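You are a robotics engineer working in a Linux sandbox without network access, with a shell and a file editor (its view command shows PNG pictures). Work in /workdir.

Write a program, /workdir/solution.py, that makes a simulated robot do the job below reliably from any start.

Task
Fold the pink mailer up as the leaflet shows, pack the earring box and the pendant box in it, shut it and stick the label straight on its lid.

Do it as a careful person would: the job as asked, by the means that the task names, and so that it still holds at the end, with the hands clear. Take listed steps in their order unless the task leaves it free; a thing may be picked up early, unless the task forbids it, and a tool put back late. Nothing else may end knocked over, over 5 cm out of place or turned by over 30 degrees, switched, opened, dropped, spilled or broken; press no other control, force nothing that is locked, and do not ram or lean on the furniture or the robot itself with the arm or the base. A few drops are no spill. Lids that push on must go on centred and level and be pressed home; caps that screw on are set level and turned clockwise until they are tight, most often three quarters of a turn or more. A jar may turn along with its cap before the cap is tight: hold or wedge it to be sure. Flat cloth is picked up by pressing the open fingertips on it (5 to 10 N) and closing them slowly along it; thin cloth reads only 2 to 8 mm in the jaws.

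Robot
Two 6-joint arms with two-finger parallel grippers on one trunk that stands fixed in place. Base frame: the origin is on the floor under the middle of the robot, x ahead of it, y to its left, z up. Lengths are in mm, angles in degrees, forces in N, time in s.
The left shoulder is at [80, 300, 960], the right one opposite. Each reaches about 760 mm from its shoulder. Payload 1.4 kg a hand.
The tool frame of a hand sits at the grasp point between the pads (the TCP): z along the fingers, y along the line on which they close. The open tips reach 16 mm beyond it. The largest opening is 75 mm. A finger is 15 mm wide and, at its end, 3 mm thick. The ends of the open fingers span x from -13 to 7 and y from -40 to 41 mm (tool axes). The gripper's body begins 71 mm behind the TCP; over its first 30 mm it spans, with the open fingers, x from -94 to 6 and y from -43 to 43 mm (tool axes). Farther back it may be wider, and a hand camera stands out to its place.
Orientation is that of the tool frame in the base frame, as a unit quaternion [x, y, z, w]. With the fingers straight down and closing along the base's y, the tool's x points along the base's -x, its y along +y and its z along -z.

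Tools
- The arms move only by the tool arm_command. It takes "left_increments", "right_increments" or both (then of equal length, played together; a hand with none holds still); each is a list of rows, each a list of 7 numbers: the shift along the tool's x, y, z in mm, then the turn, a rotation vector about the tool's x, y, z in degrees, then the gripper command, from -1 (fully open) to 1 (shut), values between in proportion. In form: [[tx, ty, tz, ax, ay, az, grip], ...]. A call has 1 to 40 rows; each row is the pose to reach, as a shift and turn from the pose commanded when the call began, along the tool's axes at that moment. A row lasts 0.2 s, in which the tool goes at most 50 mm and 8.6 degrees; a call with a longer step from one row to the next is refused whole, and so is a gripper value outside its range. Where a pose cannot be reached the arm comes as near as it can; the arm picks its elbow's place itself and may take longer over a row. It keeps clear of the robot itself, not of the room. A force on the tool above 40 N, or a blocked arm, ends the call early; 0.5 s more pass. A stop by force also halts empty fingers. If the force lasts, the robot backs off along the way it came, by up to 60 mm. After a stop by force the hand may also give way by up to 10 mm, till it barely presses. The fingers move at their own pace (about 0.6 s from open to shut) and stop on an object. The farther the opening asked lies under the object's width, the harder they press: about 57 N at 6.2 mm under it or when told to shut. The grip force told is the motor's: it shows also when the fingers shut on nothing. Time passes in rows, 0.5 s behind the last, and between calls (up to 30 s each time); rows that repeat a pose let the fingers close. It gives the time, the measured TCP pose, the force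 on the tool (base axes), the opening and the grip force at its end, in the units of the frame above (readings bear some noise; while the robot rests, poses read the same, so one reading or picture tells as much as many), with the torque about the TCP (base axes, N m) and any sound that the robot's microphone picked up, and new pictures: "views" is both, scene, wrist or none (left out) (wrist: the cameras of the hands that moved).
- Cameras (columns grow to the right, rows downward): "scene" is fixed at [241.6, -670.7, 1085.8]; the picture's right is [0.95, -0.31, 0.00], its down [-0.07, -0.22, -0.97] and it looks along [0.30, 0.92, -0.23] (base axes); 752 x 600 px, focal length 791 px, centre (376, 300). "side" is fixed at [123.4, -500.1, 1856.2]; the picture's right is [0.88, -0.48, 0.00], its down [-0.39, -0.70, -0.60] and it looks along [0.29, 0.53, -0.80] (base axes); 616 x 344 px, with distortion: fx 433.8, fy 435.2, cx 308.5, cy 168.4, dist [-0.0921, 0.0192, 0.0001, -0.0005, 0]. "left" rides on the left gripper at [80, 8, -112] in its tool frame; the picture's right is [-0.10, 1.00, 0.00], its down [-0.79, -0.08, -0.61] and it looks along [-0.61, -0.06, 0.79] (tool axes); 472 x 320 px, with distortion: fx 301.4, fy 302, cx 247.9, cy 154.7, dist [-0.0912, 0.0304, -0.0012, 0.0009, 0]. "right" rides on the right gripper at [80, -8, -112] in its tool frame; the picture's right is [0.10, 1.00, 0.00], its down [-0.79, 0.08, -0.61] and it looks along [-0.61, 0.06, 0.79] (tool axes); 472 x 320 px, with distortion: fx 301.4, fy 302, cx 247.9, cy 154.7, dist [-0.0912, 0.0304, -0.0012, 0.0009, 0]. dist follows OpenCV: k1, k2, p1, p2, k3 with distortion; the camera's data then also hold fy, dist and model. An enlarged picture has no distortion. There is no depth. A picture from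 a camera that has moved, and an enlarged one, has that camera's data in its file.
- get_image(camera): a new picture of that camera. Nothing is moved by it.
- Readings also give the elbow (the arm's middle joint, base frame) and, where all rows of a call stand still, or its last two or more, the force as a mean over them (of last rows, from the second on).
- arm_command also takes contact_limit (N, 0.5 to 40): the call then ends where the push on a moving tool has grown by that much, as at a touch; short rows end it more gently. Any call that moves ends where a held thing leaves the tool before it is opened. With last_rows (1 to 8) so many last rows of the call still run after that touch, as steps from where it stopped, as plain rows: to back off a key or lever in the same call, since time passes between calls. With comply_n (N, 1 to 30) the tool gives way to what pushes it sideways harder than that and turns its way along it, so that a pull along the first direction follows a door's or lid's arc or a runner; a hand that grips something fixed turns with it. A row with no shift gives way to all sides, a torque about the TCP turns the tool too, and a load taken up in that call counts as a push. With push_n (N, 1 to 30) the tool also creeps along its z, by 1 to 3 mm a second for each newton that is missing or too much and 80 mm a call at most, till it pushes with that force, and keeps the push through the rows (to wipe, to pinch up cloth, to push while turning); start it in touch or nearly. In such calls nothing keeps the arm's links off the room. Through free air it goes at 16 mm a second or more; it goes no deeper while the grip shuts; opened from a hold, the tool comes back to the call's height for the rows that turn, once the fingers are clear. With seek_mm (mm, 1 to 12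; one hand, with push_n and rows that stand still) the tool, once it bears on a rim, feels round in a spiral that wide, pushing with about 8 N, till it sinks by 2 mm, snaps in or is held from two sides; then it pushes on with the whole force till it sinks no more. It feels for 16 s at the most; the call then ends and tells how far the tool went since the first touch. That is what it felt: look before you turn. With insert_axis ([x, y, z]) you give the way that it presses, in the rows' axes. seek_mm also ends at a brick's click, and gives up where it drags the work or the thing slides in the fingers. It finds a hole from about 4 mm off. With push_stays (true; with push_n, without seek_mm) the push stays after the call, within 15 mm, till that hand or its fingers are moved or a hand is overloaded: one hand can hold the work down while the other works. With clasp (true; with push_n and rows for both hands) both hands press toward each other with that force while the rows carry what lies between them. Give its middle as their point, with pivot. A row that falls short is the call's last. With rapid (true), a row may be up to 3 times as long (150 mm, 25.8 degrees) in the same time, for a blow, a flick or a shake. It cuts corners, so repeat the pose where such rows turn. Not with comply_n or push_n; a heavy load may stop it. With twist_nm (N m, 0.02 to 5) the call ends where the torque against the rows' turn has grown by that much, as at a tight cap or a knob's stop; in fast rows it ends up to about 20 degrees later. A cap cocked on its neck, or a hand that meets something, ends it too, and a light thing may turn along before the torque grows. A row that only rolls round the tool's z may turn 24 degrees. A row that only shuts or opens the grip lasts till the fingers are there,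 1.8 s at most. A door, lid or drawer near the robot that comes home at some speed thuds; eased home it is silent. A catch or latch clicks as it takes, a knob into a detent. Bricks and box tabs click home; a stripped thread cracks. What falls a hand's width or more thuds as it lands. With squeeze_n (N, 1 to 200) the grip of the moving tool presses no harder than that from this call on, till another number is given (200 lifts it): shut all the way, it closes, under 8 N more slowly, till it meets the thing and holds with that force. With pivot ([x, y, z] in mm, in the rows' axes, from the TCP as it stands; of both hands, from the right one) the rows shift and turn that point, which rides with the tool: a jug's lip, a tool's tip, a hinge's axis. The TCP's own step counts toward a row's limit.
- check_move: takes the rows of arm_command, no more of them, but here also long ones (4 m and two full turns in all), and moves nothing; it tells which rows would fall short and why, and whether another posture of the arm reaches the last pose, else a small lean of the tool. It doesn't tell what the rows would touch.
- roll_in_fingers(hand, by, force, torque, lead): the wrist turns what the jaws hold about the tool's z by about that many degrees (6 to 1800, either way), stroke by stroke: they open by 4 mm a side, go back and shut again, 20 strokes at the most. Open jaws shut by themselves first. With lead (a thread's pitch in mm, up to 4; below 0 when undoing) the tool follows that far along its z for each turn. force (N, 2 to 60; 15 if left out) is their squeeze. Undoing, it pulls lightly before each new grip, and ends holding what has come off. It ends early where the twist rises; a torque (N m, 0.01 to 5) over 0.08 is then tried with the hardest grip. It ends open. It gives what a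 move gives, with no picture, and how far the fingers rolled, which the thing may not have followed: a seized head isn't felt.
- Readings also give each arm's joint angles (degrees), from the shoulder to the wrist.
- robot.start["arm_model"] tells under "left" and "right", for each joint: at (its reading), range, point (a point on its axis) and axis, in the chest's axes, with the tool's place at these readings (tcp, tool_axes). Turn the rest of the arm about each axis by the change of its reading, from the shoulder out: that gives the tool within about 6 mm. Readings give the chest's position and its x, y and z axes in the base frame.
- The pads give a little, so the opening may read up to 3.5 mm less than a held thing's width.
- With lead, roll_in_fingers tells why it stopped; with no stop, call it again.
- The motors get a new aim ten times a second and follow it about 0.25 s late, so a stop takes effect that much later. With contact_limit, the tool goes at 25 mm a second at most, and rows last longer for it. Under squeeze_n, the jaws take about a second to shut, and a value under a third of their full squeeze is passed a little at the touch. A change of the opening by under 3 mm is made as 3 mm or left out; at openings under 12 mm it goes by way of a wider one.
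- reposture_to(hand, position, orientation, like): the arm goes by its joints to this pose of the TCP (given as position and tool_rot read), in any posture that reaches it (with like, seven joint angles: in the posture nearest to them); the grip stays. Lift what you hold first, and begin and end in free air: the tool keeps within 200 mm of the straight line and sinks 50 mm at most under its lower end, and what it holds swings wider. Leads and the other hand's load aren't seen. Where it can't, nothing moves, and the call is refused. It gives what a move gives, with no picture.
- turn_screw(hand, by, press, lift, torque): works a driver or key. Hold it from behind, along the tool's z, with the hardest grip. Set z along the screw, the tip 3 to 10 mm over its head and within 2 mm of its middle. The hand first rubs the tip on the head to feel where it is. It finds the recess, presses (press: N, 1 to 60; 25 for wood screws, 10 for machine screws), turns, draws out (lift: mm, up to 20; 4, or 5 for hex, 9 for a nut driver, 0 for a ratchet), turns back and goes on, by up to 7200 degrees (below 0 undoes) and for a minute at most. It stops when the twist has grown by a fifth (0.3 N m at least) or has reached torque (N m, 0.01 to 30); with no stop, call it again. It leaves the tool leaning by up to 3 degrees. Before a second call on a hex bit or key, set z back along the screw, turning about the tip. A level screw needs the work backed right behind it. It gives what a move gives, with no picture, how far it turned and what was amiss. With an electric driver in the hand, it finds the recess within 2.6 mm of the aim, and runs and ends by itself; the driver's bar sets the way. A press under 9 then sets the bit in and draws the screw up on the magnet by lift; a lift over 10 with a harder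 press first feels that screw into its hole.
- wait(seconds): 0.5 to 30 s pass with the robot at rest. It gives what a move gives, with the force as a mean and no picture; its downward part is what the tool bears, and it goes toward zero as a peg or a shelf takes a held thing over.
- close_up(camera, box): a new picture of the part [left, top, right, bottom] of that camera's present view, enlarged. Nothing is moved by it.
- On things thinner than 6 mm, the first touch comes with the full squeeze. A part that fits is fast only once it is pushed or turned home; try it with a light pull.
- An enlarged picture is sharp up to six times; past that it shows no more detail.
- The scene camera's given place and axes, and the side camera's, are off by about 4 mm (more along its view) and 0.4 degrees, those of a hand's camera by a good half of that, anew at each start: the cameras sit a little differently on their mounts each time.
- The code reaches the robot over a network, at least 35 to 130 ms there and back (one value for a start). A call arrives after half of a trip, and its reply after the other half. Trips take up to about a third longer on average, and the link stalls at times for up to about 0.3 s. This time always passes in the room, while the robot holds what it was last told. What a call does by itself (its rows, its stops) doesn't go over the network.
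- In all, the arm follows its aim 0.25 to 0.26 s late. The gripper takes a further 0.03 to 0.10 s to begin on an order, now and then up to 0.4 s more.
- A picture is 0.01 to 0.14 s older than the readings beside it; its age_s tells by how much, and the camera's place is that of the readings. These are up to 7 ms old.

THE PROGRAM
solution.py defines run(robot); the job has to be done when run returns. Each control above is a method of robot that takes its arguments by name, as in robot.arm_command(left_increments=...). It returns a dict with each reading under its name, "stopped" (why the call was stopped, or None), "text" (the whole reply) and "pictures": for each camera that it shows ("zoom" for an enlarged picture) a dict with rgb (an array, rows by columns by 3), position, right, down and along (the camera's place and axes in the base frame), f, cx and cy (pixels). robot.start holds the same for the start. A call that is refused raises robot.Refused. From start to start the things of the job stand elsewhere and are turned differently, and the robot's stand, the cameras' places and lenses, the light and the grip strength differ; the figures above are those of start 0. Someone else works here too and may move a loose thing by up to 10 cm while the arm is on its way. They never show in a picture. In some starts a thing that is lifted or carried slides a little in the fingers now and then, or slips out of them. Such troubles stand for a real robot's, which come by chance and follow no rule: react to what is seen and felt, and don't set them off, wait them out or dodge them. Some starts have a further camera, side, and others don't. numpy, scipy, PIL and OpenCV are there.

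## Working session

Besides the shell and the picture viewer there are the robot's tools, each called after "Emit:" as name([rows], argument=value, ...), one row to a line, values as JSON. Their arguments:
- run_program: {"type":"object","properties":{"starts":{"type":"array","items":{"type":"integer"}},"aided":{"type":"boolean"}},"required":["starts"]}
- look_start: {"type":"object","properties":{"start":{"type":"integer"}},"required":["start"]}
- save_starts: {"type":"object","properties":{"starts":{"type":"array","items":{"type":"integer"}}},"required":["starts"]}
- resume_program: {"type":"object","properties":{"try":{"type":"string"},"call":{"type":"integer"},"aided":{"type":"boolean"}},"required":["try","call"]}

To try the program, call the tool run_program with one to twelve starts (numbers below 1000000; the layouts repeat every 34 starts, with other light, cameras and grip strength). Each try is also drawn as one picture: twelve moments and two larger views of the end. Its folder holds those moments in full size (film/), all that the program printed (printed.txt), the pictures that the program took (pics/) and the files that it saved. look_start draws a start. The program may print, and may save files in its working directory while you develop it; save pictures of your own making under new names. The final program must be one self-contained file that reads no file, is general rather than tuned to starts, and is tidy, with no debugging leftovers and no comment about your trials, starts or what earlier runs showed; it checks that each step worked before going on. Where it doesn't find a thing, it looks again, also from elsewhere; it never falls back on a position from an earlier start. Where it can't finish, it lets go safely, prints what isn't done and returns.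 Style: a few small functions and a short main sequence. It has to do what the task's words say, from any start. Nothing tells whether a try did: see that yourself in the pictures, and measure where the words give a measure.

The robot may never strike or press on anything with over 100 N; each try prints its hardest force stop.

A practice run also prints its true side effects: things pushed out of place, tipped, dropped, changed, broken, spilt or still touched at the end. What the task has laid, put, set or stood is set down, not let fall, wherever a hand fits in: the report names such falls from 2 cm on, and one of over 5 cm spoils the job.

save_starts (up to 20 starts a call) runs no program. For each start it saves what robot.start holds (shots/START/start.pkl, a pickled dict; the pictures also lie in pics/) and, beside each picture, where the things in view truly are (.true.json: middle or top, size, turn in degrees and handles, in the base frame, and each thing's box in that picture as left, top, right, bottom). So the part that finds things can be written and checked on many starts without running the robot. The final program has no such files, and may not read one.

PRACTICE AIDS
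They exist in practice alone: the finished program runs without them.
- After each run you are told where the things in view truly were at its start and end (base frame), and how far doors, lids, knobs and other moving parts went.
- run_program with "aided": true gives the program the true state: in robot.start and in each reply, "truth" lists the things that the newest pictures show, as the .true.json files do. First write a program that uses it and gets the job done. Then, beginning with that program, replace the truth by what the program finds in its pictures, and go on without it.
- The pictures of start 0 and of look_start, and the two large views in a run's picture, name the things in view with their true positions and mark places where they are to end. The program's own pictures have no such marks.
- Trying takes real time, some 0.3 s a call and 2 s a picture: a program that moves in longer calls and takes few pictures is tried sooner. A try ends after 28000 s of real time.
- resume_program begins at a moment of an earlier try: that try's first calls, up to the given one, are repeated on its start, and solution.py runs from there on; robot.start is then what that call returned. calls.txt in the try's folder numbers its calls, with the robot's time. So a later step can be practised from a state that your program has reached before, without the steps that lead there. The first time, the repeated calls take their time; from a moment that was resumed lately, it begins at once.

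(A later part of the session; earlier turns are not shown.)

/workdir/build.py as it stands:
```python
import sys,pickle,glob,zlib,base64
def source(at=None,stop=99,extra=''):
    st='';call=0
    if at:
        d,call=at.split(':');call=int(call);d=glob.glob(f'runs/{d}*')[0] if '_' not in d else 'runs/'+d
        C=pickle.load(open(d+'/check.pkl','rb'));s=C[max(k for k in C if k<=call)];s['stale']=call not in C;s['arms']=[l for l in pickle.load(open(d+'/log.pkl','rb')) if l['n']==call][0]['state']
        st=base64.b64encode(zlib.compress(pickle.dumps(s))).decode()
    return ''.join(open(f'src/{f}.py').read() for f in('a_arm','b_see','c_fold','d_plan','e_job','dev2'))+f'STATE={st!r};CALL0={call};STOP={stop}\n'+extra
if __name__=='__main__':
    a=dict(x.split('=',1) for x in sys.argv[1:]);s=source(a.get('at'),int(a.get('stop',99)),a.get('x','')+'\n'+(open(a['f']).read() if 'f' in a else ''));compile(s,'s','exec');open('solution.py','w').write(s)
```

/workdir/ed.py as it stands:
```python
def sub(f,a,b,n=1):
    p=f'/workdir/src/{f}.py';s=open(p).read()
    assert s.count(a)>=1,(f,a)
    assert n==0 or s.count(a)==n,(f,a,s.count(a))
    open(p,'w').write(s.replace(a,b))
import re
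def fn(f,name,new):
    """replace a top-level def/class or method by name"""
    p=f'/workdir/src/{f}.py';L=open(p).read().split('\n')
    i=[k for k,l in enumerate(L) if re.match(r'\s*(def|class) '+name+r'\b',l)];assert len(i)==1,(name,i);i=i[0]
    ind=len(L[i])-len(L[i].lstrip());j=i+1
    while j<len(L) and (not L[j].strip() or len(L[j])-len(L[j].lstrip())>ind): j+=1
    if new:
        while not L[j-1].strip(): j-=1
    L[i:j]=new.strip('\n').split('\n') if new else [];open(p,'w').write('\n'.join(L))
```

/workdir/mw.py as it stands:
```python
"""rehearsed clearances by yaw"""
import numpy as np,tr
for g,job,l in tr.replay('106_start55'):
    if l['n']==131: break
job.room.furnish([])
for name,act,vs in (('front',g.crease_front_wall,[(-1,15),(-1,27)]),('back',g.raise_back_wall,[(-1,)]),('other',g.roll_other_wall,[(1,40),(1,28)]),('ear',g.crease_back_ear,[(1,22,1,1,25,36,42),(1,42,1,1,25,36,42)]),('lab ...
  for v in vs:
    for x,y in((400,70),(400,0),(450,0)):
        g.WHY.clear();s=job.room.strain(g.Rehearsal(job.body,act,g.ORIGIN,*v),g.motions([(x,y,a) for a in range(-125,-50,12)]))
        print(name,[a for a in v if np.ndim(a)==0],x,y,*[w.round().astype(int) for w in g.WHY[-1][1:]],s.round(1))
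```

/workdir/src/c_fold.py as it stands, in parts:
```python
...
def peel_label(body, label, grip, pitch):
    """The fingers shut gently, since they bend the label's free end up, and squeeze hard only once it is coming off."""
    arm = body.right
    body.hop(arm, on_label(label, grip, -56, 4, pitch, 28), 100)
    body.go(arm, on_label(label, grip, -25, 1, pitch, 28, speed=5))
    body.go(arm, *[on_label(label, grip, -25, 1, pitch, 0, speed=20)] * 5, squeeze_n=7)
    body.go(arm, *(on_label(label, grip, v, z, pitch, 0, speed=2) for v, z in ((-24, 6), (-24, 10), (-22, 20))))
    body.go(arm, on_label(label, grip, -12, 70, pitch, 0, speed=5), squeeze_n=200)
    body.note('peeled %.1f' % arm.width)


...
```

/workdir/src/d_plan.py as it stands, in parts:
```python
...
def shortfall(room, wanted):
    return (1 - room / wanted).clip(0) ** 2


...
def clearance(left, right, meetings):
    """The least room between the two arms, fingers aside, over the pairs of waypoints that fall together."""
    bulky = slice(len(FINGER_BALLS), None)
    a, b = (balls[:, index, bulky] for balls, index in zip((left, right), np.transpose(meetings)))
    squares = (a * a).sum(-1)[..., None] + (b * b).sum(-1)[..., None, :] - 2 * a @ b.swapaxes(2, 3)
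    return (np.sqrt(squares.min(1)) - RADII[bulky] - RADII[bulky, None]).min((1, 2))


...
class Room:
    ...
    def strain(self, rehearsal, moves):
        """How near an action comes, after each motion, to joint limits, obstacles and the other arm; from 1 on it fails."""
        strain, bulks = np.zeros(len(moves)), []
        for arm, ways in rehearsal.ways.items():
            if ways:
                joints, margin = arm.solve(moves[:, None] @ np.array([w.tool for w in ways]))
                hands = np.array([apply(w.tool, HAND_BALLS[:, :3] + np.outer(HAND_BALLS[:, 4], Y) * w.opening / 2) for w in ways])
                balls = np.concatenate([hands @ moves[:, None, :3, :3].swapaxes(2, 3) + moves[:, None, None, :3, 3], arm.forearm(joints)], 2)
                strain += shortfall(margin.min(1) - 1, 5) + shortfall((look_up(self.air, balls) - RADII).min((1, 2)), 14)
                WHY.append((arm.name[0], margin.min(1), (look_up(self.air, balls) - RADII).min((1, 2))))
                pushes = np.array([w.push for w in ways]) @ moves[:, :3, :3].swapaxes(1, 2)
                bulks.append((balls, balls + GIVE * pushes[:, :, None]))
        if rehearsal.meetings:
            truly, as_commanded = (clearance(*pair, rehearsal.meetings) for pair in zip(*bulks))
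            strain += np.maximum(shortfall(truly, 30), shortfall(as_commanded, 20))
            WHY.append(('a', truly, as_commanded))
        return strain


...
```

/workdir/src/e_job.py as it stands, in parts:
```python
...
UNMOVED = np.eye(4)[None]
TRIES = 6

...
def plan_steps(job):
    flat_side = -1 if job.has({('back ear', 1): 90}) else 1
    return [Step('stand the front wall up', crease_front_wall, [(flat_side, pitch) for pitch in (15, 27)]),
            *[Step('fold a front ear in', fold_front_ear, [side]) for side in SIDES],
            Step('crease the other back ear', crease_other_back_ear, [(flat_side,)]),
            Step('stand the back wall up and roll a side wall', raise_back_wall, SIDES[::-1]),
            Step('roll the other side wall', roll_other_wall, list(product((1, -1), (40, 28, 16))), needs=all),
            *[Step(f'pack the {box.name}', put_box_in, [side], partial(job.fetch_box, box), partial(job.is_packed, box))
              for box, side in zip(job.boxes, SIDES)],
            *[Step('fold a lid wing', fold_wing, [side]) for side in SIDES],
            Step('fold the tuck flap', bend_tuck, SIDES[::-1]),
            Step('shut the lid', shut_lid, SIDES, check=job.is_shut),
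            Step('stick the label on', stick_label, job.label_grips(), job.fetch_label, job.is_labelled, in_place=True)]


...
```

```bash
cd /workdir && python ns.py 107 55 | cut -c1-5000; python tr.py 107_start55 141 160 | cut -c1-200
```

```text
== 107_start55 131 stand the front wall up 0.19 [-1, 27] M384,74,-113 | 133 held 0.6 [77.6 40.8 1.7] | 137 under [52.7 0.4 3.7] F7 rBE96 rO4 M385,68,-114 | 138 arc 67 1.6 [35.3 -2.4 34.8] F41 M389,68,-116 | 139 arc 102 1.6 [-15.4 -2.8 48.3] F99 rO1 | 140 arc 125 1.6 [-34.1 -1.5 41.] F123 rBE93 | 141 SHORT left row 4 (row 4: the arm would meet the other arm; short by 8.0 mm and 1.0 degrees) F137 | 141 arc 160 2.8 [-43.2 -2.3 32.8] | 142 flat [-51.7 -1. 19.4] F155 lFE-41 rFE-41 | 144 SHORT left row 3 (row 3: the arm would meet the other arm; short by 15.0 mm and 2.0 degrees) F149 | 144 front: the arm cannot get there | 145 SHORT left row 1 (row 1: the arm would meet the other arm; short by 7.0 mm and 2.0 degrees) | 146 SHORT left row 1 (row 1: the arm would meet the other arm; short by 12.0 mm and 3.0 degrees) M392,69,-118 | 154 fit pink 600 170 M422,57,-119 | F~96/149 | 154 stand the front wall up 0.30 [-1, 27] | 156 held 0.6 [78. 41.4 2.1] F93 rBE90 | 160 under [45.2 0.2 11.5] M417,55,-118 | 161 arc 67 0.5 [9.3 -3.1 54.7] | 162 arc 102 0.5 [-24.3 -3.8 58.6] | 163 arc 125 0.5 [-36.1 -1.9 46.7] | 164 SHORT left row 3 (row 3: the arm would meet the other arm; short by 9.0 mm and 1.0 degrees) | 164 arc 160 2.6 [-40.2 -2.7 40.8] | 165 flat [-30.1 -3.7 2.6] F79 | 167 SHORT left row 2 (row 2: the arm would meet the other arm; short by 8.0 mm and 1.0 degrees) | 167 front: the arm cannot get there | 174 astray: [-2.4 -1.1 -10.8] F83 M424,62,-118 | 175 now [-1.4 4.7 -7.] | 179 stand the front wall up 0.20 [-1, 27] | 181 held 0.6 [78.3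 42.1 1.7] | 185 under [45.4 0.2 7.1] rBE93 M418,58,-118 | 186 arc 67 0.5 [8.4 -3. 49.7] F86 | 187 arc 102 0.5 [-22.4 -1.1 52.2] F118 | 188 arc 125 0.5 [-35.4 -1.3 41.5] F135 | 189 SHORT left row 3 (row 3: the arm would meet the other arm; short by 6.0 mm and 1.0 degrees) F143 | 189 arc 160 2.0 [-41.1 -1. 34.9] | 190 flat [-50.2 -1.9 14.8] F164 lFE-75 rFE-75 | 192 SHORT left row 2 (row 2: the arm would meet the other arm; short by 8.0 mm and 1.0 degrees) lFE-81 rFE-81 | 192 front: the arm cannot get there | 193 SHORT left row 1 (row 1: the arm would meet the other arm; short by 22.0 mm and 5.0 degrees) | 194 SHORT left row 1 (row 1: the arm would meet the other arm; short by 29.0 mm and 5.0 degrees) F160 lFE-70 rFE-70 | lFE-45 rFE-45 M423,56,-116 | F~98/160 | 202 stand the front wall up 0.09 [-1, 27] | 204 held 0.6 [78.5 41.9 1.2] F98 | 208 under [42.1 1.6 14.5] M417,51,-116 | 209 arc 67 0.5 [6.9 1. 56.4] | 210 arc 102 0.5 [-26.1 -1.5 61.5] | 211 arc 125 0.5 [-38.5 -0.6 51.2] | 212 SHORT left row 4 (row 4: the arm would meet the other arm; short by 7.0 mm and 1.0 degrees) | 212 arc 160 2.2 [-43.7 -1.4 38.6] | 213 flat [-32.8 -2.7 2.6] F81 | 215 SHORT left row 2 (row 2: the arm would meet the other arm; short by 12.0 mm and 2.0 degrees) | 215 front: the arm cannot get there | 217 stopped in row 2 (left hand): the arm was blocked (arm near the other arm); the commanded pose is now the measured one | 225 fit pink 600 144 M418,55,-115 | F~71/84 lFE~-1/-45 | 225 stand the front wall up 0.05 [-1, 27] | 227 held 0.6 [78.3 40.8 1.] F84 rBE90 | 231 under [44.6 1.8 7.4] M414,53,-115 | 232 arc 67 0.5 [7.8 1.5 51.4] F88 | 233 arc 102 0.5 [-26. 0.5 56.] F101 | 234 arc 125 0.5 [-39.5 -0.6 44.2] F98 | 235 SHORT left row 3 (row 3: the arm would meet the other arm; short by 7.0 mm and 1.0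 degrees) | 235 arc 160 2.0 [-43.3 -0.4 36.2] | 236 flat [-36.1 -1.5 1.3] F84 | 238 SHORT left row 2 (row 2: the arm would meet the other arm; short by 12.0 mm and 2.0 degrees) | 238 front: the arm cannot get there | 240 SHORT left row 1 (row 1: the arm would meet the other arm; short by 9.0 mm and 0.0 degrees) F78 B3 | F83 B0 lFE-42 rFE-42 M416,63,-111 | F~61/83 lFE~5/-42 | 248 stand the front wall up 0.00 [-1, 27] | 250 held 0.6 [76.7 42.8 2.] | 254 under [41.7 0.7 12.1] rBE93 M409,62,-112 | 255 arc 67 0.5 [5.8 -0.9 54.9] F91 | 256 arc 102 0.5 [-27.6 -2.6 60.5] F98 | 257 arc 125 0.5 [-41.4 -0.5 50.] | 258 arc 160 0.5 [-43.5 -1.2 17.2] | 259 flat [-33.4 -1.4 1.3] F84 | 261 SHORT left row 3 (row 3: the arm would meet the other arm; short by 18.0 mm and 2.0 degrees) | 261 front: the arm cannot get there | 261 GAVE UP front
```

```bash
cd /workdir && grep -h "stand the front wall up [0-9]" runs/{099,100,101,106}*/notes.txt | sed -E 's/.*up [0-9.]+ (\[.*\]).*/\1/' | sort | uniq -c; python - <<'EOF'
from ed import *
sub('d_plan',"""            truly, as_commanded = (clearance(*pair, rehearsal.meetings) for pair in zip(*bulks))
            strain += np.maximum(shortfall(truly, 30), shortfall(as_commanded, 20))
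""","""            truly, as_commanded = (clearance(*pair, rehearsal.meetings) for pair in zip(*bulks))
            strain += shortfall(np.minimum(truly, as_commanded), 30)
""")
sub('e_job',"for pitch in (15, 27)]","for pitch in (15, 23)]")
EOF
sed -i 's/(-1,27)/(-1,23)/' mw.py; python mw.py | grep -E "^(front)"; python build.py x="TRIES=5"
```

```text
     19 [-1, 15]
      4 [-1, 27]
     23 [1, 15]
      4 [1, 27]
front [-1, 15] 400 70 [45 45 45 45 45 45 45] [34 45 45 45 45 45 44] [ 8.2  0.   0.   0.   0.   6.1 27.2]
front [-1, 15] 400 0 [45 45 45 45 45 45 44] [44 45 45 45 45 45 33] [0.  0.  0.  0.  0.  0.4 2.8]
front [-1, 15] 450 0 [45 45 45 45 45 45 23] [45 45 45 45 45 45 18] [ 0.7  2.6  0.8  0.   0.  16.2 24.5]
front [-1, 23] 400 70 [22 39 42 42 42 42 42] [ 8 26 42 42 42 42 42] [8.7 0.  0.  0.  0.  0.4 2.8]
front [-1, 23] 400 0 [31 42 42 42 42 42 42] [17 35 42 42 42 42 34] [0.2 0.  0.  0.  0.  0.4 2.8]
front [-1, 23] 450 0 [37 42 42 42 42 42 28] [23 40 42 42 42 42 18] [0.4 2.6 0.7 0.3 0.  0.  0.2]
```

```bash
cd /workdir && cat pry.py | head -30; python pry.py 099 100 101 106 | cut -c1-200
```

```text
import sys,tr,re,numpy as np,glob
g=tr.module()
for d in [x[5:] for a in sys.argv[1:] for x in sorted(glob.glob(f'runs/{a}*'))]:
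    try: T=open(f'runs/{d}/notes.txt').read()
    except OSError: continue
    E=re.findall(r'\d+ crease a back ear \S+ (\[.*?\]).*\n(?:.*unreach.*\n)?(\d+) edge (\[.*?\]).*\n\d+ pried (\[.*?\])',T);N={int(e[1]):e for e in E}
    if not N: continue
    for g,job,l in tr.replay(d,g):
        if l['n']+1 in N: M0=g.true_frame()
        if l['n'] in N:
            e=N[l['n']];v=eval(e[0]);a=job.body.pair(v[0])[0];nm=('left','right')[v[0]*v[2]>0]+' back ear'
            H=g.own(g.true_frame(),a)@np.diag([v[2],1,1,1])@g.pose((78.4,70,0));F=np.linalg.inv(H);t=g.TRUTH[nm]
            s=f"{d[:3]} {d[9:]:2} {v[:4]} true{g.apply(F,a.fingertip).round(1)} f{(F[:3,:3]@l[a.name+'_wrist_force']).round(0)} ear{t['now']:.1f} z{t['centre'][2]:.0f} mv{g.place_of(g.inverse(M0)@g.true_frame()).round()} q{a.joints.round()}"
        if l['n']-1 in N: print('OK ' if g.TRUTH[nm]['now']>25 else 'BAD',re.sub(r'\s+',' ',s.replace('. ',' ').replace('.]',']')),'%.0f'%g.TRUTH[nm]['now'],g.place_of(g.inverse(M0)@g.true_frame()).round())
        if l['n']>max(N)+1: break
OK  099 12 [-1, 22, -1, -1] true[45.9 0.5 0.4] f[ 9 -5 0] ear-0.0 z741 mv[ 0 0 -0] q[ 26 54 79 21 94 -20] 42 [ 1.  1. -0.]
BAD 099 14 [1, 42, 1, 1] true[45.5 -0.5 -0.1] f[7 4 0] ear0.0 z741 mv[0 0 0] q[ 22 58 80 -3 87 -21] -0 [1. 1. 0.]
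OK  099 14 [1, 42, 1, 1] true[44.8 1.6 0.2] f[8 6 1] ear-0.0 z741 mv[0 0 0] q[ 22 58 80 -3 87 -21] 40 [1. 1. 1.]
OK  099 18 [-1, 22, 1, 1] true[46.9 -1.6 -0.4] f[ 7 -5 4] ear-0.0 z741 mv[ 0 0 -0] q[ 13 55 77 30 106 4] 41 [ 0.  0. -0.]
BAD 099 22 [-1, 22, 1, 1] true[47.4 0.4 -0.8] f[ 5 -4 5] ear0.0 z741 mv[0 0 0] q[ 24 63 61 34 103 -7] 8 [0. 0. 0.]
OK  099 22 [-1, 22, 1, 1] true[48.4 -1.3 -1.2] f[ 6 -4 5] ear8.3 z744 mv[0 0 0] q[ 24 63 61 34 103 -7] 52 [-0.  1.  0.]
OK  099 25 [-1, 22, 1, 1] true[45.2 -2.8 -1.3] f[ 7 -5 4] ear-0.0 z741 mv[-1 -0 -0] q[ 16 59 70 30 100 3] 40 [-1.  1. -0.]
OK  099 26 [1, 22, 1, 1] true[46.5 -1.8 -0.6] f[ 7 -3 4] ear-0.0 z741 mv[ 0 0 -0] q[ 18 61 66 31 104 -2] 40 [ 0.  0. -0.]
OK  099 27 [-1, 22, 1, 1] true[46.9 -0.9 0.7] f[ 8 -3 5] ear-0.0 z741 mv[ 0 0 -0] q[ 11 34 117 22 112 43] 39 [-1.  1. -1.]
OK  099 30 [-1, 22, -1, -1] true[47.4 0.9 1.1] f[7 8 6] ear-0.0 z741 mv[0 0 0] q[ 30 59 69 33 101 -2] 38 [0. 0. 0.]
OK  099 31 [-1, 22, 1, 1] true[47.3 0.2 0.5] f[9 3 1] ear-0.0 z741 mv[ 0 0 -0] q[ 7 42 103 11 89 -35] 39 [ 0.  0. -0.]
BAD 099 32 [1, 22, 1, 1] true[45.8 -4.8 -1 ] f[ 7 -4 4] ear-0.0 z741 mv[0 0 0] q[ 29 61 63 33 105 12] -0 [0. 1. 1.]
BAD 099 32 [-1, 22, 1, 1] true[46.3 -1.9 0.8] f[10 -4 5] ear0.0 z741 mv[0 0 0] q[ 23 54 79 40 110 33] 2 [ 0.  1. -1.]
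OK  099 32 [-1, 22, 1, 1] true[46.9 -2.5 0.9] f[11 -4 5] ear2.4 z742 mv[0 0 0] q[ 23 54 79 39 110 32] 42 [ 1.  2. -2.]
OK  099 33 [1, 22, 1, 1] true[46 -1.4 1.1] f[ 8 -4 6] ear-0.0 z741 mv[0 0 0] q[ 32 44 98 24 110 20] 37 [0. 0. 0.]
OK  100 35 [1, 22, 1, 1] true[47 -2.8 1 ] f[ 9 -5 5] ear-0.0 z741 mv[ 0 0 -0] q[ 19 46 94 21 109 20] 38 [ 0.  0. -0.]
OK  100 37 [-1, 22, -1, -1] true[45.7 1 1.3] f[ 9 -3 1] ear-0.0 z741 mv[0 0 0] q[ 29 56 76 27 86 -40] 38 [0. 0. 0.]
BAD 100 38 [-1, 22, 1, 1] true[45.4 -1.9 -1.2] f[6 0 4] ear0.0 z741 mv[ 0 0 -0] q[ 23 54 78 20 101 -5] 14 [-0.  1. -1.]
OK  100 38 [-1, 22, 1, 1] true[49.6 -2.7 -0.9] f[9 1 5] ear13.6 z746 mv[ 0 0 -0] q[ 23 54 78 20 101 -5] 68 [-0.  1. -1.]
OK  100 39 [-1, 22, 1, 1] true[46.5 -2.6 -0.2] f[ 7 -3 6] ear-0.0 z741 mv[ 0 0 -0] q[ 8 35 115 13 108 18] 39 [-1.  1. -0.]
OK  100 40 [-1, 22, 1, 1] true[46.5 -3 0.9] f[ 8 -4 5] ear-0.0 z741 mv[0 0 0] q[ 38 44 99 23 108 12] 40 [ 0.  0. -1.]
OK  100 42 [-1, 42, -1, 1] true[47.6 -1.8 -0.6] f[ 9 -4 6] ear-0.0 z741 mv[0 0 0] q[ 28 46 103 4 58 -29] 40 [-6.  2.  1.]
OK  100 44 [1, 22, -1, -1] true[46 0.7 0.7] f[ 9 -2 1] ear-0.0 z741 mv[0 0 0] q[ 17 48 90 16 87 -39] 39 [0. 0. 0.]
OK  100 45 [-1, 22, 1, 1] true[46.1 1.7 1.1] f[7 3 3] ear0.0 z741 mv[ 0 0 -0] q[ 12 29 127 -0 100 -13] 38 [ 0.  0. -0.]
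OK  100 47 [-1, 22, 1, 1] true[46.1 -2.2 -0.6] f[ 8 -5 4] ear-0.0 z741 mv[0 0 0] q[ 34 52 81 23 105 9] 42 [0. 0. 0.]
OK  100 56 [-1, 22, 1, 1] true[49.2 -2.5 -2.1] f[ 7 -3 6] ear0.0 z741 mv[0 0 0] q[ 24 63 62 34 102 -7] 41 [-0.  1.  0.]
OK  100 58 [-1, 22, -1, -1] true[44.4 -2.1 1.4] f[ 6 -2 0] ear-0.0 z741 mv[ 0 0 -0] q[ 29 49 88 11 93 -27] 37 [ 0.  0. -0.]
OK  100 62 [1, 22, 1, 1] true[47.2 -0.6 0.6] f[ 8 -4 4] ear-0.0 z741 mv[ 0 0 -0] q[ 17 42 103 16 105 3] 40 [ 0.  1. -0.]
OK  101 34 [-1, 32, 1, 1] true[45.4 -0.6 0.1] f[9 5 1] ear-0.0 z741 mv[ 0 0 -0] q[ 17 56 78 11 89 -26] 41 [ 0.  0. -0.]
OK  101 36 [1, 22, 1, 1] true[47.5 -4.5 -0.6] f[ 7 -4 4] ear-0.0 z741 mv[0 0 0] q[ 30 50 85 23 106 6] 43 [0. 0. 0.]
BAD 101 38 [-1, 22, 1, 1] true[46.3 -2.4 -1.8] f[6 0 5] ear0.0 z741 mv[ 0 0 -0] q[ 23 54 78 20 101 -5] 9 [ 0.  0. -0.]
OK  101 38 [-1, 22, 1, 1] true[49.6 -2.4 -0.8] f[7 3 4] ear9.4 z745 mv[0 0 0] q[ 23 55 77 21 101 -5] 61 [-1.  2.  0.]
OK  101 40 [-1, 22, 1, 1] true[46.1 -2.7 0.7] f[ 9 -4 5] ear-0.0 z741 mv[ 0 0 -0] q[ 38 44 99 22 108 12] 41 [ 0.  0. -0.]
OK  101 41 [-1, 22, -1, -1] true[47.2 -0.7 0.8] f[ 8 -5 1] ear-0.0 z741 mv[ 0 0 -0] q[ 32 55 77 22 91 -23] 40 [ 0.  0. -0.]
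OK  101 43 [1, 22, 1, 1] true[46.7 -4.1 0.5] f[ 9 -5 5] ear-0.0 z741 mv[0 0 0] q[ 31 53 80 28 106 14] 40 [0. 0. 1.]
OK  101 45 [-1, 22, 1, 1] true[45.9 2.1 1.9] f[8 3 2] ear0.0 z741 mv[0 0 0] q[ 12 29 127 -0 100 -13] 38 [0. 0. 0.]
OK  101 46 [-1, 22, -1, -1] true[45.1 0.1 0.4] f[ 7 -4 0] ear-0.0 z741 mv[0 0 0] q[ 26 54 80 20 94 -20] 41 [0. 0. 0.]
OK  101 47 [-1, 22, 1, 1] true[46.4 -2.1 -0.3] f[ 7 -4 5] ear-0.0 z741 mv[ 0 0 -0] q[ 34 52 82 23 105 9] 42 [ 0.  0. -0.]
OK  101 49 [-1, 22, 1, 1] true[47.6 -1.8 -0.5] f[7 5 1] ear-0.0 z741 mv[0 0 0] q[ 7 53 81 24 96 -12] 42 [0. 0. 0.]
OK  101 50 [-1, 22, 1, 1] true[46.8 -1 1 ] f[ 9 -3 6] ear-0.0 z741 mv[ 0 0 -0] q[ 41 45 95 31 113 35] 40 [-0.  1. -0.]
OK  101 51 [1, 22, 1, 1] true[47.9 -2.2 2 ] f[11 -4 5] ear-0.0 z741 mv[0 0 0] q[ 27 51 82 39 115 45] 41 [0. 2. 1.]
BAD 106 48 [1, 42, 1, 1] true[44.7 -0.4 0.5] f[7 3 0] ear-0.0 z741 mv[ 0 0 -0] q[ 22 58 80 -3 87 -21] -0 [ 0.  0. -0.]
BAD 106 48 [1, 42, 1, 1] true[43.3 0.7 0.8] f[ 6 3 -0] ear-0.0 z741 mv[ 0 0 -0] q[ 22 58 79 -2 87 -21] -0 [ 0.  0. -0.]
BAD 106 48 [1, 42, 1, 1] true[45.3 -3.4 -0.2] f[7 4 0] ear-0.0 z741 mv[ 0 0 -0] q[ 22 58 80 -3 87 -21] 0 [ 0.  0. -0.]
OK  106 48 [1, 42, 1, 1] true[44.7 -1.2 -0.8] f[ 7 4 -0] ear-0.0 z741 mv[ 0 0 -0] q[ 22 58 78 -2 87 -21] 41 [ 0.  0. -0.]
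BAD 106 52 [-1, 22, 1, 1] true[46.6 -1.2 -0.8] f[ 8 -6 4] ear-0.0 z741 mv[ 0 0 -0] q[ 13 55 77 29 106 3] 14 [-1. -0. -0.]
OK  106 53 [1, 22, 1, 1] true[47.3 -0.2 0.9] f[7 3 2] ear-0.0 z741 mv[0 0 0] q[ 19 38 110 7 96 -6] 40 [0. 0. 0.]
OK  106 54 [1, 22, 1, 1] true[46.8 -1.4 1.1] f[11 -4 5] ear-0.0 z741 mv[ 0 0 -0] q[ 14 48 90 29 110 29] 41 [-0.  1. -0.]
OK  106 55 [1, 22, 1, 1] true[46.4 -2.4 -0.1] f[ 8 -6 5] ear-0.0 z741 mv[0 0 0] q[ 38 48 90 21 106 7] 39 [0. 1. 0.]
OK  106 57 [1, 22, 1, 1] true[47.7 -1.2 2.3] f[ 7 -4 5] ear-0.0 z741 mv[ 0 0 -0] q[ 34 34 118 10 108 16] 39 [ 0.  0. -0.]
OK  106 59 [-1, 22, 1, 1] true[46.2 -3.1 -1.7] f[ 7 -5 4] ear0.0 z741 mv[-0 1 -0] q[ 16 59 69 30 101 3] 42 [-0.  1. -0.]
OK  106 60 [1, 22, 1, 1] true[45.8 0.1 0.3] f[ 6 -6 4] ear-0.0 z741 mv[0 0 0] q[ 18 61 64 32 104 -2] 40 [0. 0. 0.]
OK  106 61 [-1, 22, 1, 1] true[46.6 -1 1.2] f[ 9 -3 6] ear-0.0 z741 mv[ 0 0 -0] q[ 11 34 116 23 112 43] 38 [-0.  1. -1.]
OK  106 63 [-1, 22, 1, 1] true[46.6 -0.7 0.2] f[ 8 -6 6] ear-0.0 z741 mv[ 0 0 -0] q[ 8 54 79 31 107 9] 40 [ 0.  0. -0.]
OK  106 64 [-1, 22, -1, -1] true[45.9 1.1 0.8] f[6 3 5] ear-0.0 z741 mv[0 0 0] q[ 30 59 70 33 102 -2] 40 [0. 0. 0.]
OK  106 66 [-1, 22, 1, 1] true[46.5 -2.8 0.3] f[ 9 -4 5] ear-0.0 z741 mv[0 0 0] q[ 23 53 80 39 110 32] 41 [-1.  1. -1.]
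```

```bash
cd /workdir && python - <<'EOF'
from ed import *
sub('e_job','TRIES = 6','TRIES = 8')
sub('c_fold','''"""The fingers shut gently, since they bend the label's free end up, and squeeze hard only once it is coming off."""''','''"""The fingers shut gently, since they bend the label's free end up."""''')
EOF
python build.py x="TRIES=5"
```

```text
(no output)
```

Emit:
run_program(starts=[65,67,69,71,73,76,78,79,84,89,92,96], aided=true)

```text
start 65: the program ran to its end; ended at 993 s after 388 calls; force stops 0; side effects: none; picture: runs/108_start65/film.png
truly, at the start (base frame, mm): pink mailer middle [380.0, 211.0, 741.0], turned -128.0 degrees; earring box middle [524.0, 407.0, 749.0], turned 10.0 degrees; pink mailer inside top [383.0, 208.0, 742.0], turned -128.0 degrees; pendant box middle [601.0, 287.0, 749.0], turned 117.0 degrees; label middle [553.0, -107.0, 802.0], turned -121.0 degrees; pink mailer left front ear middle [380.0, 338.0, 741.0], turned to -0.0 degrees (shut 90.0, open 0.0); pink mailer right inner wall middle [275.0, 75.0, 741.0], turned to -0.0 degrees (shut 90.0, open 0.0); pink mailer front wall middle [317.0, 260.0, 741.0], turned to 0.0 degrees (shut 90.0, open 0.0); daisy clay bead middle [385.0, 470.0, 748.0], turned -90.0 degrees; pink mailer right wall top middle [293.0, 99.0, 741.0], turned to -0.0 degrees (shut 90.0, open 0.0); pink mailer left outer wall middle [448.0, 298.0, 741.0], turned to -0.0 degrees (shut 90.0, open 0.0); pink mailer left wall top middle [467.0, 322.0, 741.0], turned to -0.0 degrees (shut 90.0, open 0.0); pink mailer right outer wall middle [313.0, 124.0, 741.0], turned to -0.0 degrees (shut 90.0, open 0.0); pink mailer right back ear middle [380.0, 83.0, 741.0],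 turned to 0.0 degrees (shut 90.0, open 0.0); pink mailer left inner wall middle [486.0, 346.0, 741.0], turned to -0.0 degrees (shut 90.0, open 0.0); white clay bead middle [455.0, 470.0, 745.0], turned -90.0 degrees
truly, at the end (base frame, mm): pink mailer middle [381.0, 80.0, 741.0], turned -82.0 degrees; earring box middle [379.0, 118.0, 751.0], turned -81.0 degrees; pink mailer inside top [385.0, 81.0, 742.0], turned -82.0 degrees; pendant box middle [385.0, 52.0, 751.0], turned 95.0 degrees; label middle [387.0, 53.0, 799.0], turned -82.0 degrees; pink mailer left wall top middle [370.0, 158.0, 799.0], turned to 89.1 degrees (shut 90.0, open 0.0); pink mailer right wall top middle [392.0, 2.0, 799.0], turned to 90.1 degrees (shut 90.0, open 0.0); pink mailer right front ear middle [363.0, -2.0, 769.0], turned to 89.4 degrees (shut 90.0, open 0.0); pink mailer left front ear middle [341.0, 154.0, 769.0], turned to 89.4 degrees (shut 90.0, open 0.0); pink mailer left outer wall middle [369.0, 161.0, 770.0], turned to 89.5 degrees (shut 90.0, open 0.0); pink mailer right outer wall middle [392.0, 0.0, 770.0], turned to 89.5 degrees (shut 90.0, open 0.0); pink mailer left lid wing middle [370.0, 152.0, 776.0], turned to 90.7 degrees (shut 90.0, open 0.0); pink mailer left inner wall middle [370.0, 156.0, 771.0], turned to 90.1 degrees (shut 90.0, open 0.0); pink mailer right lid wing middle [391.0, 8.0, 776.0], turned to 89.0 degrees (shut 90.0, open 0.0); pink mailer right inner wall middle [391.0, 5.0, 771.0], turned to 89.2 degrees (shut 90.0, open 0.0); daisy clay bead middle [385.0, 470.0, 748.0], turned -90.0 degrees
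truly, parts that move: pink mailer left front ear turns from 90 (shut) to 0 (open) degrees: -0 at the start, -76.7 to 172.1 on the way, 89.4 at the end; pink mailer right inner wall turns from 90 (shut) to 0 (open) degrees: -0 at the start, -0 to 103.8 on the way, 89.2 at the end; pink mailer front wall turns from 90 (shut) to 0 (open) degrees: 0 at the start, 0 to 163.3 on the way, 89.4 at the end; pink mailer right wall top turns from 90 (shut) to 0 (open) degrees: -0 at the start, -0 to 100.6 on the way, 90.1 at the end; pink mailer left outer wall turns from 90 (shut) to 0 (open) degrees: -0 at the start, -0.5 to 90.4 on the way, 89.5 at the end; pink mailer left wall top turns from 90 (shut) to 0 (open) degrees: -0 at the start, -0 to 100.6 on the way, 89.1 at the end; pink mailer right outer wall turns from 90 (shut) to 0 (open) degrees: -0 at the start, -0.8 to 89.7 on the way, 89.5 at the end; pink mailer right back ear turns from 90 (shut) to 0 (open) degrees: 0 at the start, -1.5 to 172 on the way, 89.5 at the end
388 DONE

start 67: the program ran to its end; ended at 1020 s after 395 calls; force stops 0; side effects: none; picture: runs/108_start67/film.png
truly, at the start (base frame, mm): pink mailer middle [355.0, -1.0, 741.0], turned -83.0 degrees; earring box middle [501.0, 211.0, 749.0], turned 154.0 degrees; pink mailer inside top [359.0, 0.0, 742.0], turned -83.0 degrees; pendant box middle [242.0, 188.0, 749.0], turned 52.0 degrees; label middle [467.0, -319.0, 802.0], turned -57.0 degrees; pink mailer right front ear middle [289.0, -110.0, 741.0], turned to -0.0 degrees (shut 90.0, open 0.0); pink mailer right outer wall middle [368.0, -110.0, 741.0], turned to -0.0 degrees (shut 90.0, open 0.0); pink mailer right wall top middle [372.0, -141.0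, 741.0], turned to -0.0 degrees (shut 90.0, open 0.0); pink mailer right inner wall middle [375.0, -172.0, 741.0], turned to -0.0 degrees (shut 90.0, open 0.0); pink mailer front wall middle [276.0, -10.0, 741.0], turned to 0.0 degrees (shut 90.0, open 0.0); pink mailer right back ear middle [445.0, -92.0, 741.0], turned to 0.0 degrees (shut 90.0, open 0.0); pink mailer back wall middle [435.0, 9.0, 741.0], turned to -0.0 degrees (shut 90.0, open 0.0); pink mailer left inner wall middle [335.0, 170.0, 741.0], turned to -0.0 degrees (shut 90.0, open 0.0); pink mailer left wall top middle [338.0, 139.0, 741.0], turned to -0.0 degrees (shut 90.0, open 0.0); pink mailer left outer wall middle [342.0, 108.0, 741.0], turned to -0.0 degrees (shut 90.0, open 0.0); pink mailer left front ear middle [265.0, 90.0, 741.0], turned to -0.0 degrees (shut 90.0, open 0.0)
truly, at the end (base frame, mm): pink mailer middle [408.0, 10.0, 741.0], turned -72.0 degrees; earring box middle [401.0, 47.0, 751.0], turned -74.0 degrees; pink mailer inside top [412.0, 11.0, 742.0], turned -72.0 degrees; pendant box middle [417.0, -17.0, 751.0], turned 106.0 degrees; label middle [416.0, -11.0, 798.0], turned -72.0 degrees; daisy clay bead middle [335.0, 320.0, 748.0], turned -90.0 degrees; white clay bead middle [405.0, 320.0, 745.0], turned -90.0 degrees; brass spacer bead middle [335.0, 380.0, 744.0], turned -90.0 degrees; pink mailer left wall top middle [385.0, 85.0, 799.0], turned to 87.8 degrees (shut 90.0, open 0.0); label stand middle [469.0, -318.0, 771.0], turned -57.0 degrees; pink clay bead middle [405.0, 380.0, 746.0], turned -90.0 degrees; pink mailer left outer wall middle [384.0, 88.0, 770.0], turned to 89.5 degrees (shut 90.0, open 0.0); pink mailer right front ear middle [404.0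, -73.0, 769.0], turned to 89.4 degrees (shut 90.0, open 0.0); pink mailer right wall top middle [432.0, -65.0, 799.0], turned to 88.8 degrees (shut 90.0, open 0.0); pink mailer left inner wall middle [385.0, 83.0, 771.0], turned to 91.5 degrees (shut 90.0, open 0.0); pink mailer left front ear middle [357.0, 76.0, 769.0], turned to 89.4 degrees (shut 90.0, open 0.0)
truly, parts that move: pink mailer right front ear turns from 90 (shut) to 0 (open) degrees: -0 at the start, -77.9 to 172.1 on the way, 89.4 at the end; pink mailer right outer wall turns from 90 (shut) to 0 (open) degrees: -0 at the start, -0 to 89.7 on the way, 89.5 at the end; pink mailer right wall top turns from 90 (shut) to 0 (open) degrees: -0 at the start, -0.1 to 100.5 on the way, 88.8 at the end; pink mailer right inner wall turns from 90 (shut) to 0 (open) degrees: -0 at the start, -0 to 104.9 on the way, 90.5 at the end; pink mailer front wall turns from 90 (shut) to 0 (open) degrees: 0 at the start, 0 to 163.7 on the way, 89.4 at the end; pink mailer right back ear turns from 90 (shut) to 0 (open) degrees: 0 at the start, 0 to 172 on the way, 89.5 at the end; pink mailer back wall turns from 90 (shut) to 0 (open) degrees: -0 at the start, -0.8 to 91.8 on the way, 91 at the end; pink mailer left inner wall turns from 90 (shut) to 0 (open) degrees: -0 at the start, -0 to 105.4 on the way, 91.5 at the end
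395 DONE

start 69: the program ran to its end; ended at 980 s after 385 calls; force stops 0; side effects: none; picture: runs/108_start69/film.png
truly, at the start (base frame, mm): pink mailer middle [444.0, -70.0, 741.0], turned -95.0 degrees; earring box middle [663.0, 160.0, 749.0], turned -19.0 degrees; pink mailer inside top [448.0, -70.0, 742.0], turned -95.0 degrees; pendant box middle [626.0, 81.0, 749.0], turned -97.0 degrees; label middle [622.0, -351.0, 802.0], turned -125.0 degrees; pink mailer left front ear middle [376.0, 38.0, 741.0], turned to -0.0 degrees (shut 90.0, open 0.0); pink mailer left wall top middle [457.0, 71.0, 741.0], turned to -0.0 degrees (shut 90.0, open 0.0); pink mailer left inner wall middle [460.0, 101.0, 741.0], turned to -0.0 degrees (shut 90.0, open 0.0); pink mailer left outer wall middle [455.0, 40.0, 741.0], turned to -0.0 degrees (shut 90.0, open 0.0); pink mailer front wall middle [365.0, -62.0, 741.0], turned to 0.0 degrees (shut 90.0, open 0.0); pink mailer right front ear middle [357.0, -163.0, 741.0], turned to -0.0 degrees (shut 90.0, open 0.0); pink mailer right wall top middle [431.0, -210.0, 741.0], turned to -0.0 degrees (shut 90.0, open 0.0); pink mailer right inner wall middle [429.0, -241.0, 741.0], turned to -0.0 degrees (shut 90.0, open 0.0); pink mailer right outer wall middle [434.0, -179.0, 741.0], turned to -0.0 degrees (shut 90.0, open 0.0); pink mailer left back ear middle [532.0, 23.0, 741.0], turned to 0.0 degrees (shut 90.0, open 0.0); pink mailer right back ear middle [513.0, -177.0, 741.0], turned to 0.0 degrees (shut 90.0, open 0.0)
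truly, at the end (base frame, mm): pink mailer middle [418.0, -10.0, 741.0], turned -78.0 degrees; earring box middle [410.0, 26.0, 751.0], turned 12.0 degrees; pink mailer inside top [422.0, -9.0, 742.0], turned -78.0 degrees; pendant box middle [429.0, -39.0, 751.0], turned -79.0 degrees; label middle [423.0, -35.0, 798.0], turned -78.0 degrees; pink mailer left wall top middle [403.0, 67.0, 799.0], turned to 88.4 degrees (shut 90.0, open 0.0); daisy clay bead middle [485.0, 270.0, 748.0], turned -90.0 degrees; pink mailer right wall top middle [434.0, -87.0, 799.0], turned to 88.6 degrees (shut 90.0, open 0.0); pink mailer left outer wall middle [402.0, 69.0, 770.0], turned to 89.5 degrees (shut 90.0, open 0.0); pink mailer left front ear middle [374.0, 61.0, 769.0], turned to 89.4 degrees (shut 90.0, open 0.0); pink mailer right front ear middle [406.0, -93.0, 769.0], turned to 89.4 degrees (shut 90.0, open 0.0); pink mailer left inner wall middle [403.0, 64.0, 771.0], turned to 90.9 degrees (shut 90.0, open 0.0); pink mailer left lid wing middle [404.0, 61.0, 775.0], turned to 90.3 degrees (shut 90.0, open 0.0); pink mailer left back ear middle [430.0, 73.0, 768.0], turned to 89.5 degrees (shut 90.0, open 0.0); pink mailer right outer wall middle [435.0, -89.0, 770.0], turned to 89.5 degrees (shut 90.0, open 0.0); pink mailer right lid wing middle [433.0, -81.0, 775.0], turned to 89.0 degrees (shut 90.0, open 0.0)
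truly, parts that move: pink mailer left front ear turns from 90 (shut) to 0 (open) degrees: -0 at the start, -76.2 to 172.1 on the way, 89.4 at the end; pink mailer left wall top turns from 90 (shut) to 0 (open) degrees: -0 at the start, -0 to 102.4 on the way, 88.4 at the end; pink mailer left inner wall turns from 90 (shut) to 0 (open) degrees: -0 at the start, -0 to 105.7 on the way, 90.9 at the end; pink mailer left outer wall turns from 90 (shut) to 0 (open) degrees: -0 at the start, -0.2 to 90.4 on the way, 89.5 at the end; pink mailer front wall turns from 90 (shut) to 0 (open) degrees: 0 at the start, 0 to 163.1 on the way, 89.3 at the end; pink mailer right front ear turns from 90 (shut) to 0 (open) degrees: -0 at the start, -76.2 to 172.1 on the way, 89.4 at the end; pink mailer right wall top turns from 90 (shut) to 0 (open) degrees: -0 at the start, -0 to 100.9 on the way, 88.6 at the end; pink mailer right inner wall turns from 90 (shut) to 0 (open) degrees: -0 at the start, -0 to 104.6 on the way, 90.6 at the end
385 DONE

start 71: the program ran to its end; ended at 968 s after 374 calls; force stops 0; side effects: none; picture: runs/108_start71/film.png
truly, at the start (base frame, mm): pink mailer middle [428.0, -49.0, 741.0], turned 23.0 degrees; earring box middle [516.0, 227.0, 749.0], turned 13.0 degrees; pink mailer inside top [427.0, -45.0, 742.0], turned 23.0 degrees; pendant box middle [652.0, 167.0, 749.0], turned -1.0 degrees; label middle [373.0, -309.0, 802.0], turned -104.0 degrees; pink mailer left front ear middle [366.0, -160.0, 741.0], turned to -0.0 degrees (shut 90.0, open 0.0); label stand middle [375.0, -309.0, 771.0], turned -104.0 degrees; pink mailer left wall top middle [298.0, -103.0, 741.0], turned to -0.0 degrees (shut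 90.0, open 0.0); pink mailer left outer wall middle [327.0, -91.0, 741.0], turned to -0.0 degrees (shut 90.0, open 0.0); pink mailer left inner wall middle [270.0, -115.0, 741.0], turned to -0.0 degrees (shut 90.0, open 0.0); pink mailer tuck flap middle [338.0, 168.0, 741.0], turned to -0.0 degrees (shut 90.0, open 0.0); pink mailer front wall middle [459.0, -122.0, 741.0], turned to 0.0 degrees (shut 90.0, open 0.0); pink mailer left lid wing middle [280.0, 62.0, 741.0], turned to 0.0 degrees (shut 90.0, open 0.0); pink mailer lid middle [367.0, 98.0, 741.0], turned to -0.0 degrees (shut 90.0, open 0.0); pink mailer left back ear middle [305.0, -15.0, 741.0], turned to 0.0 degrees (shut 90.0, open 0.0); pink mailer back wall middle [398.0, 25.0, 741.0], turned to -0.0 degrees (shut 90.0, open 0.0)
truly, at the end (base frame, mm): pink mailer middle [425.0, 20.0, 741.0], turned -77.0 degrees; earring box middle [418.0, 58.0, 751.0], turned 103.0 degrees; pink mailer inside top [428.0, 21.0, 742.0], turned -77.0 degrees; pendant box middle [427.0, -7.0, 751.0], turned 101.0 degrees; label middle [429.0, -5.0, 798.0], turned -77.0 degrees; label stand middle [375.0, -309.0, 771.0], turned -104.0 degrees; daisy clay bead middle [435.0, 320.0, 748.0], turned -90.0 degrees; pink mailer left wall top middle [407.0, 97.0, 799.0], turned to 90.2 degrees (shut 90.0, open 0.0); pink mailer left outer wall middle [407.0, 99.0, 770.0], turned to 89.5 degrees (shut 90.0, open 0.0); pink mailer left front ear middle [379.0, 91.0, 769.0], turned to 89.4 degrees (shut 90.0, open 0.0); brass spacer bead middle [435.0, 380.0, 744.0], turned -90.0 degrees; pink mailer right front ear middle [414.0, -63.0, 769.0], turned to 89.4 degrees (shut 90.0, open 0.0); pink mailer right wall top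 middle [442.0, -56.0, 799.0], turned to 89.3 degrees (shut 90.0, open 0.0); pink mailer left inner wall middle [408.0, 94.0, 771.0], turned to 89.0 degrees (shut 90.0, open 0.0); pink mailer left lid wing middle [409.0, 91.0, 775.0], turned to 90.7 degrees (shut 90.0, open 0.0); pink mailer left back ear middle [435.0, 103.0, 768.0], turned to 89.5 degrees (shut 90.0, open 0.0)
truly, parts that move: pink mailer left front ear turns from 90 (shut) to 0 (open) degrees: -0 at the start, -78.4 to 172.1 on the way, 89.4 at the end; pink mailer left wall top turns from 90 (shut) to 0 (open) degrees: -0 at the start, -0 to 100.8 on the way, 90.2 at the end; pink mailer left outer wall turns from 90 (shut) to 0 (open) degrees: -0 at the start, -0.1 to 90.4 on the way, 89.5 at the end; pink mailer left inner wall turns from 90 (shut) to 0 (open) degrees: -0 at the start, -0 to 104.3 on the way, 89 at the end; pink mailer tuck flap turns from 90 (shut) to 0 (open) degrees: -0 at the start, -1.6 to 125.1 on the way, 88.1 at the end; pink mailer front wall turns from 90 (shut) to 0 (open) degrees: 0 at the start, 0 to 165.6 on the way, 89.4 at the end; pink mailer left lid wing turns from 90 (shut) to 0 (open) degrees: 0 at the start, 0 to 172 on the way, 90.7 at the end; pink mailer lid turns from 90 (shut) to 0 (open) degrees: -0 at the start, -33.9 to 91.5 on the way, 91.5 at the end
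374 DONE

start 73: the program ran to its end; ended at 952 s after 372 calls; force stops 0; side effects: none; picture: runs/108_start73/film.png
truly, at the start (base frame, mm): pink mailer middle [402.0, 154.0, 741.0], turned -75.0 degrees; earring box middle [607.0, 253.0, 751.0], turned -101.0 degrees; pink mailer inside top [406.0, 155.0, 742.0], turned -75.0 degrees; pendant box middle [456.0, 399.0, 749.0], turned -119.0 degrees; label middle [558.0, -187.0, 802.0], turned -103.0 degrees; pink mailer left inner wall middle [357.0, 321.0, 741.0], turned to 0.0 degrees (shut 90.0, open 0.0); pink mailer left wall top middle [365.0, 291.0, 741.0], turned to 0.0 degrees (shut 90.0, open 0.0); pink mailer right front ear middle [352.0, 37.0, 741.0], turned to -0.0 degrees (shut 90.0, open 0.0); daisy clay bead middle [435.0, 470.0, 748.0], turned -90.0 degrees; pink mailer left outer wall middle [373.0, 261.0, 741.0], turned to -0.0 degrees (shut 90.0, open 0.0); pink mailer left back ear middle [451.0, 272.0, 741.0], turned to 0.0 degrees (shut 90.0, open 0.0); pink mailer left front ear middle [300.0, 231.0, 741.0], turned to -0.0 degrees (shut 90.0, open 0.0); pink mailer front wall middle [325.0, 134.0, 741.0], turned to -0.0 degrees (shut 90.0, open 0.0); pink mailer right wall top middle [438.0, 18.0, 741.0], turned to -0.0 degrees (shut 90.0, open 0.0); brass spacer bead middle [435.0, 530.0, 744.0], turned -90.0 degrees; white clay bead middle [505.0, 470.0, 745.0], turned -90.0 degrees
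truly, at the end (base frame, mm): pink mailer middle [387.0, 7.0, 741.0], turned -93.0 degrees; earring box middle [392.0, 45.0, 751.0], turned -94.0 degrees; pink mailer inside top [391.0, 7.0, 742.0], turned -93.0 degrees; pendant box middle [386.0, -21.0, 751.0], turned -95.0 degrees; label middle [386.0, -19.0, 798.0], turned -93.0 degrees; pink mailer right wall top middle [383.0, -72.0, 799.0], turned to 88.0 degrees (shut 90.0, open 0.0); pink mailer left wall top middle [391.0, 85.0, 799.0], turned to 88.2 degrees (shut 90.0, open 0.0); pink mailer right front ear middle [354.0, -70.0, 769.0], turned to 89.4 degrees (shut 90.0, open 0.0); black clay slug middle [435.0, -320.0, 747.0], turned -90.0 degrees; pink mailer left front ear middle [362.0, 87.0, 769.0], turned to 89.4 degrees (shut 90.0, open 0.0); pink mailer right outer wall middle [383.0, -74.0, 770.0], turned to 89.5 degrees (shut 90.0, open 0.0); pink mailer right inner wall middle [383.0, -69.0, 771.0], turned to 91.3 degrees (shut 90.0, open 0.0); pink mailer right lid wing middle [383.0, -65.0, 775.0], turned to 90.6 degrees (shut 90.0, open 0.0); pink mailer left outer wall middle [392.0, 88.0, 770.0], turned to 89.5 degrees (shut 90.0, open 0.0); pink mailer left lid wing middle [391.0, 80.0, 775.0], turned to 89.0 degrees (shut 90.0, open 0.0); pink mailer left inner wall middle [391.0, 83.0, 771.0], turned to 91.1 degrees (shut 90.0, open 0.0)
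truly, parts that move: pink mailer left inner wall turns from 90 (shut) to 0 (open) degrees: 0 at the start, 0 to 105.4 on the way, 91.1 at the end; pink mailer left wall top turns from 90 (shut) to 0 (open) degrees: 0 at the start, 0 to 101.6 on the way, 88.2 at the end; pink mailer right front ear turns from 90 (shut) to 0 (open) degrees: -0 at the start, -74.3 to 172.1 on the way, 89.4 at the end; pink mailer left outer wall turns from 90 (shut) to 0 (open) degrees: -0 at the start, -0 to 90.4 on the way, 89.5 at the end; pink mailer left back ear turns from 90 (shut) to 0 (open) degrees: 0 at the start, 0 to 172 on the way, 89.5 at the end; pink mailer left front ear turns from 90 (shut) to 0 (open) degrees: -0 at the start, -74.3 to 172.1 on the way, 89.4 at the end; pink mailer front wall turns from 90 (shut) to 0 (open) degrees: -0 at the start, -0 to 162.4 on the way, 89.3 at the end; pink mailer right wall top turns from 90 (shut) to 0 (open) degrees: -0 at the start, -0 to 100.3 on the way, 88 at the end
372 DONE

start 76: the program ran to its end; ended at 925 s after 369 calls; force stops 0; side effects: none; picture: runs/108_start76/film.png
truly, at the start (base frame, mm): pink mailer middle [508.0, 132.0, 741.0], turned -155.0 degrees; earring box middle [479.0, 405.0, 749.0], turned 82.0 degrees; pink mailer inside top [509.0, 128.0, 742.0], turned -155.0 degrees; pendant box middle [368.0, 385.0, 749.0], turned -69.0 degrees; label middle [323.0, -62.0, 802.0], turned -106.0 degrees; label stand middle [325.0, -62.0, 771.0], turned -106.0 degrees; pink mailer right inner wall middle [353.0, 58.0, 741.0], turned to -0.0 degrees (shut 90.0, open 0.0); pink mailer right wall top middle [380.0, 71.0, 741.0], turned to -0.0 degrees (shut 90.0, open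 0.0); daisy clay bead middle [385.0, 470.0, 748.0], turned -90.0 degrees; pink mailer right front ear middle [383.0, 160.0, 741.0], turned to -0.0 degrees (shut 90.0, open 0.0); pink mailer right outer wall middle [408.0, 85.0, 741.0], turned to -0.0 degrees (shut 90.0, open 0.0); pink mailer front wall middle [473.0, 204.0, 741.0], turned to 0.0 degrees (shut 90.0, open 0.0); pink mailer right back ear middle [451.0, 18.0, 741.0], turned to 0.0 degrees (shut 90.0, open 0.0); white clay bead middle [455.0, 470.0, 745.0], turned -90.0 degrees; brass spacer bead middle [385.0, 530.0, 744.0], turned -90.0 degrees; pink mailer right lid wing middle [492.0, -53.0, 741.0], turned to 0.0 degrees (shut 90.0, open 0.0)
truly, at the end (base frame, mm): pink mailer middle [419.0, 96.0, 741.0], turned -76.0 degrees; earring box middle [408.0, 133.0, 751.0], turned 15.0 degrees; pendant box middle [429.0, 67.0, 751.0], turned -78.0 degrees; label middle [421.0, 73.0, 798.0], turned -76.0 degrees; label stand middle [325.0, -62.0, 771.0], turned -106.0 degrees; pink mailer left wall top middle [400.0, 172.0, 799.0], turned to 87.1 degrees (shut 90.0, open 0.0); daisy clay bead middle [385.0, 470.0, 748.0], turned -90.0 degrees; pink mailer left outer wall middle [399.0, 175.0, 770.0], turned to 89.5 degrees (shut 90.0, open 0.0); pink mailer right wall top middle [439.0, 20.0, 799.0], turned to 88.5 degrees (shut 90.0, open 0.0); pink mailer right front ear middle [410.0, 13.0, 769.0], turned to 89.4 degrees (shut 90.0, open 0.0); pink mailer left front ear middle [371.0, 165.0, 769.0], turned to 89.4 degrees (shut 90.0, open 0.0); pink mailer left inner wall middle [400.0, 170.0, 771.0], turned to 92.2 degrees (shut 90.0, open 0.0); pink mailer left lid wing middle [401.0, 166.0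, 775.0], turned to 90.9 degrees (shut 90.0, open 0.0); pink mailer left back ear middle [427.0, 179.0, 768.0], turned to 89.5 degrees (shut 90.0, open 0.0); pink mailer right outer wall middle [439.0, 18.0, 770.0], turned to 89.5 degrees (shut 90.0, open 0.0); black clay slug middle [385.0, -320.0, 747.0], turned -90.0 degrees
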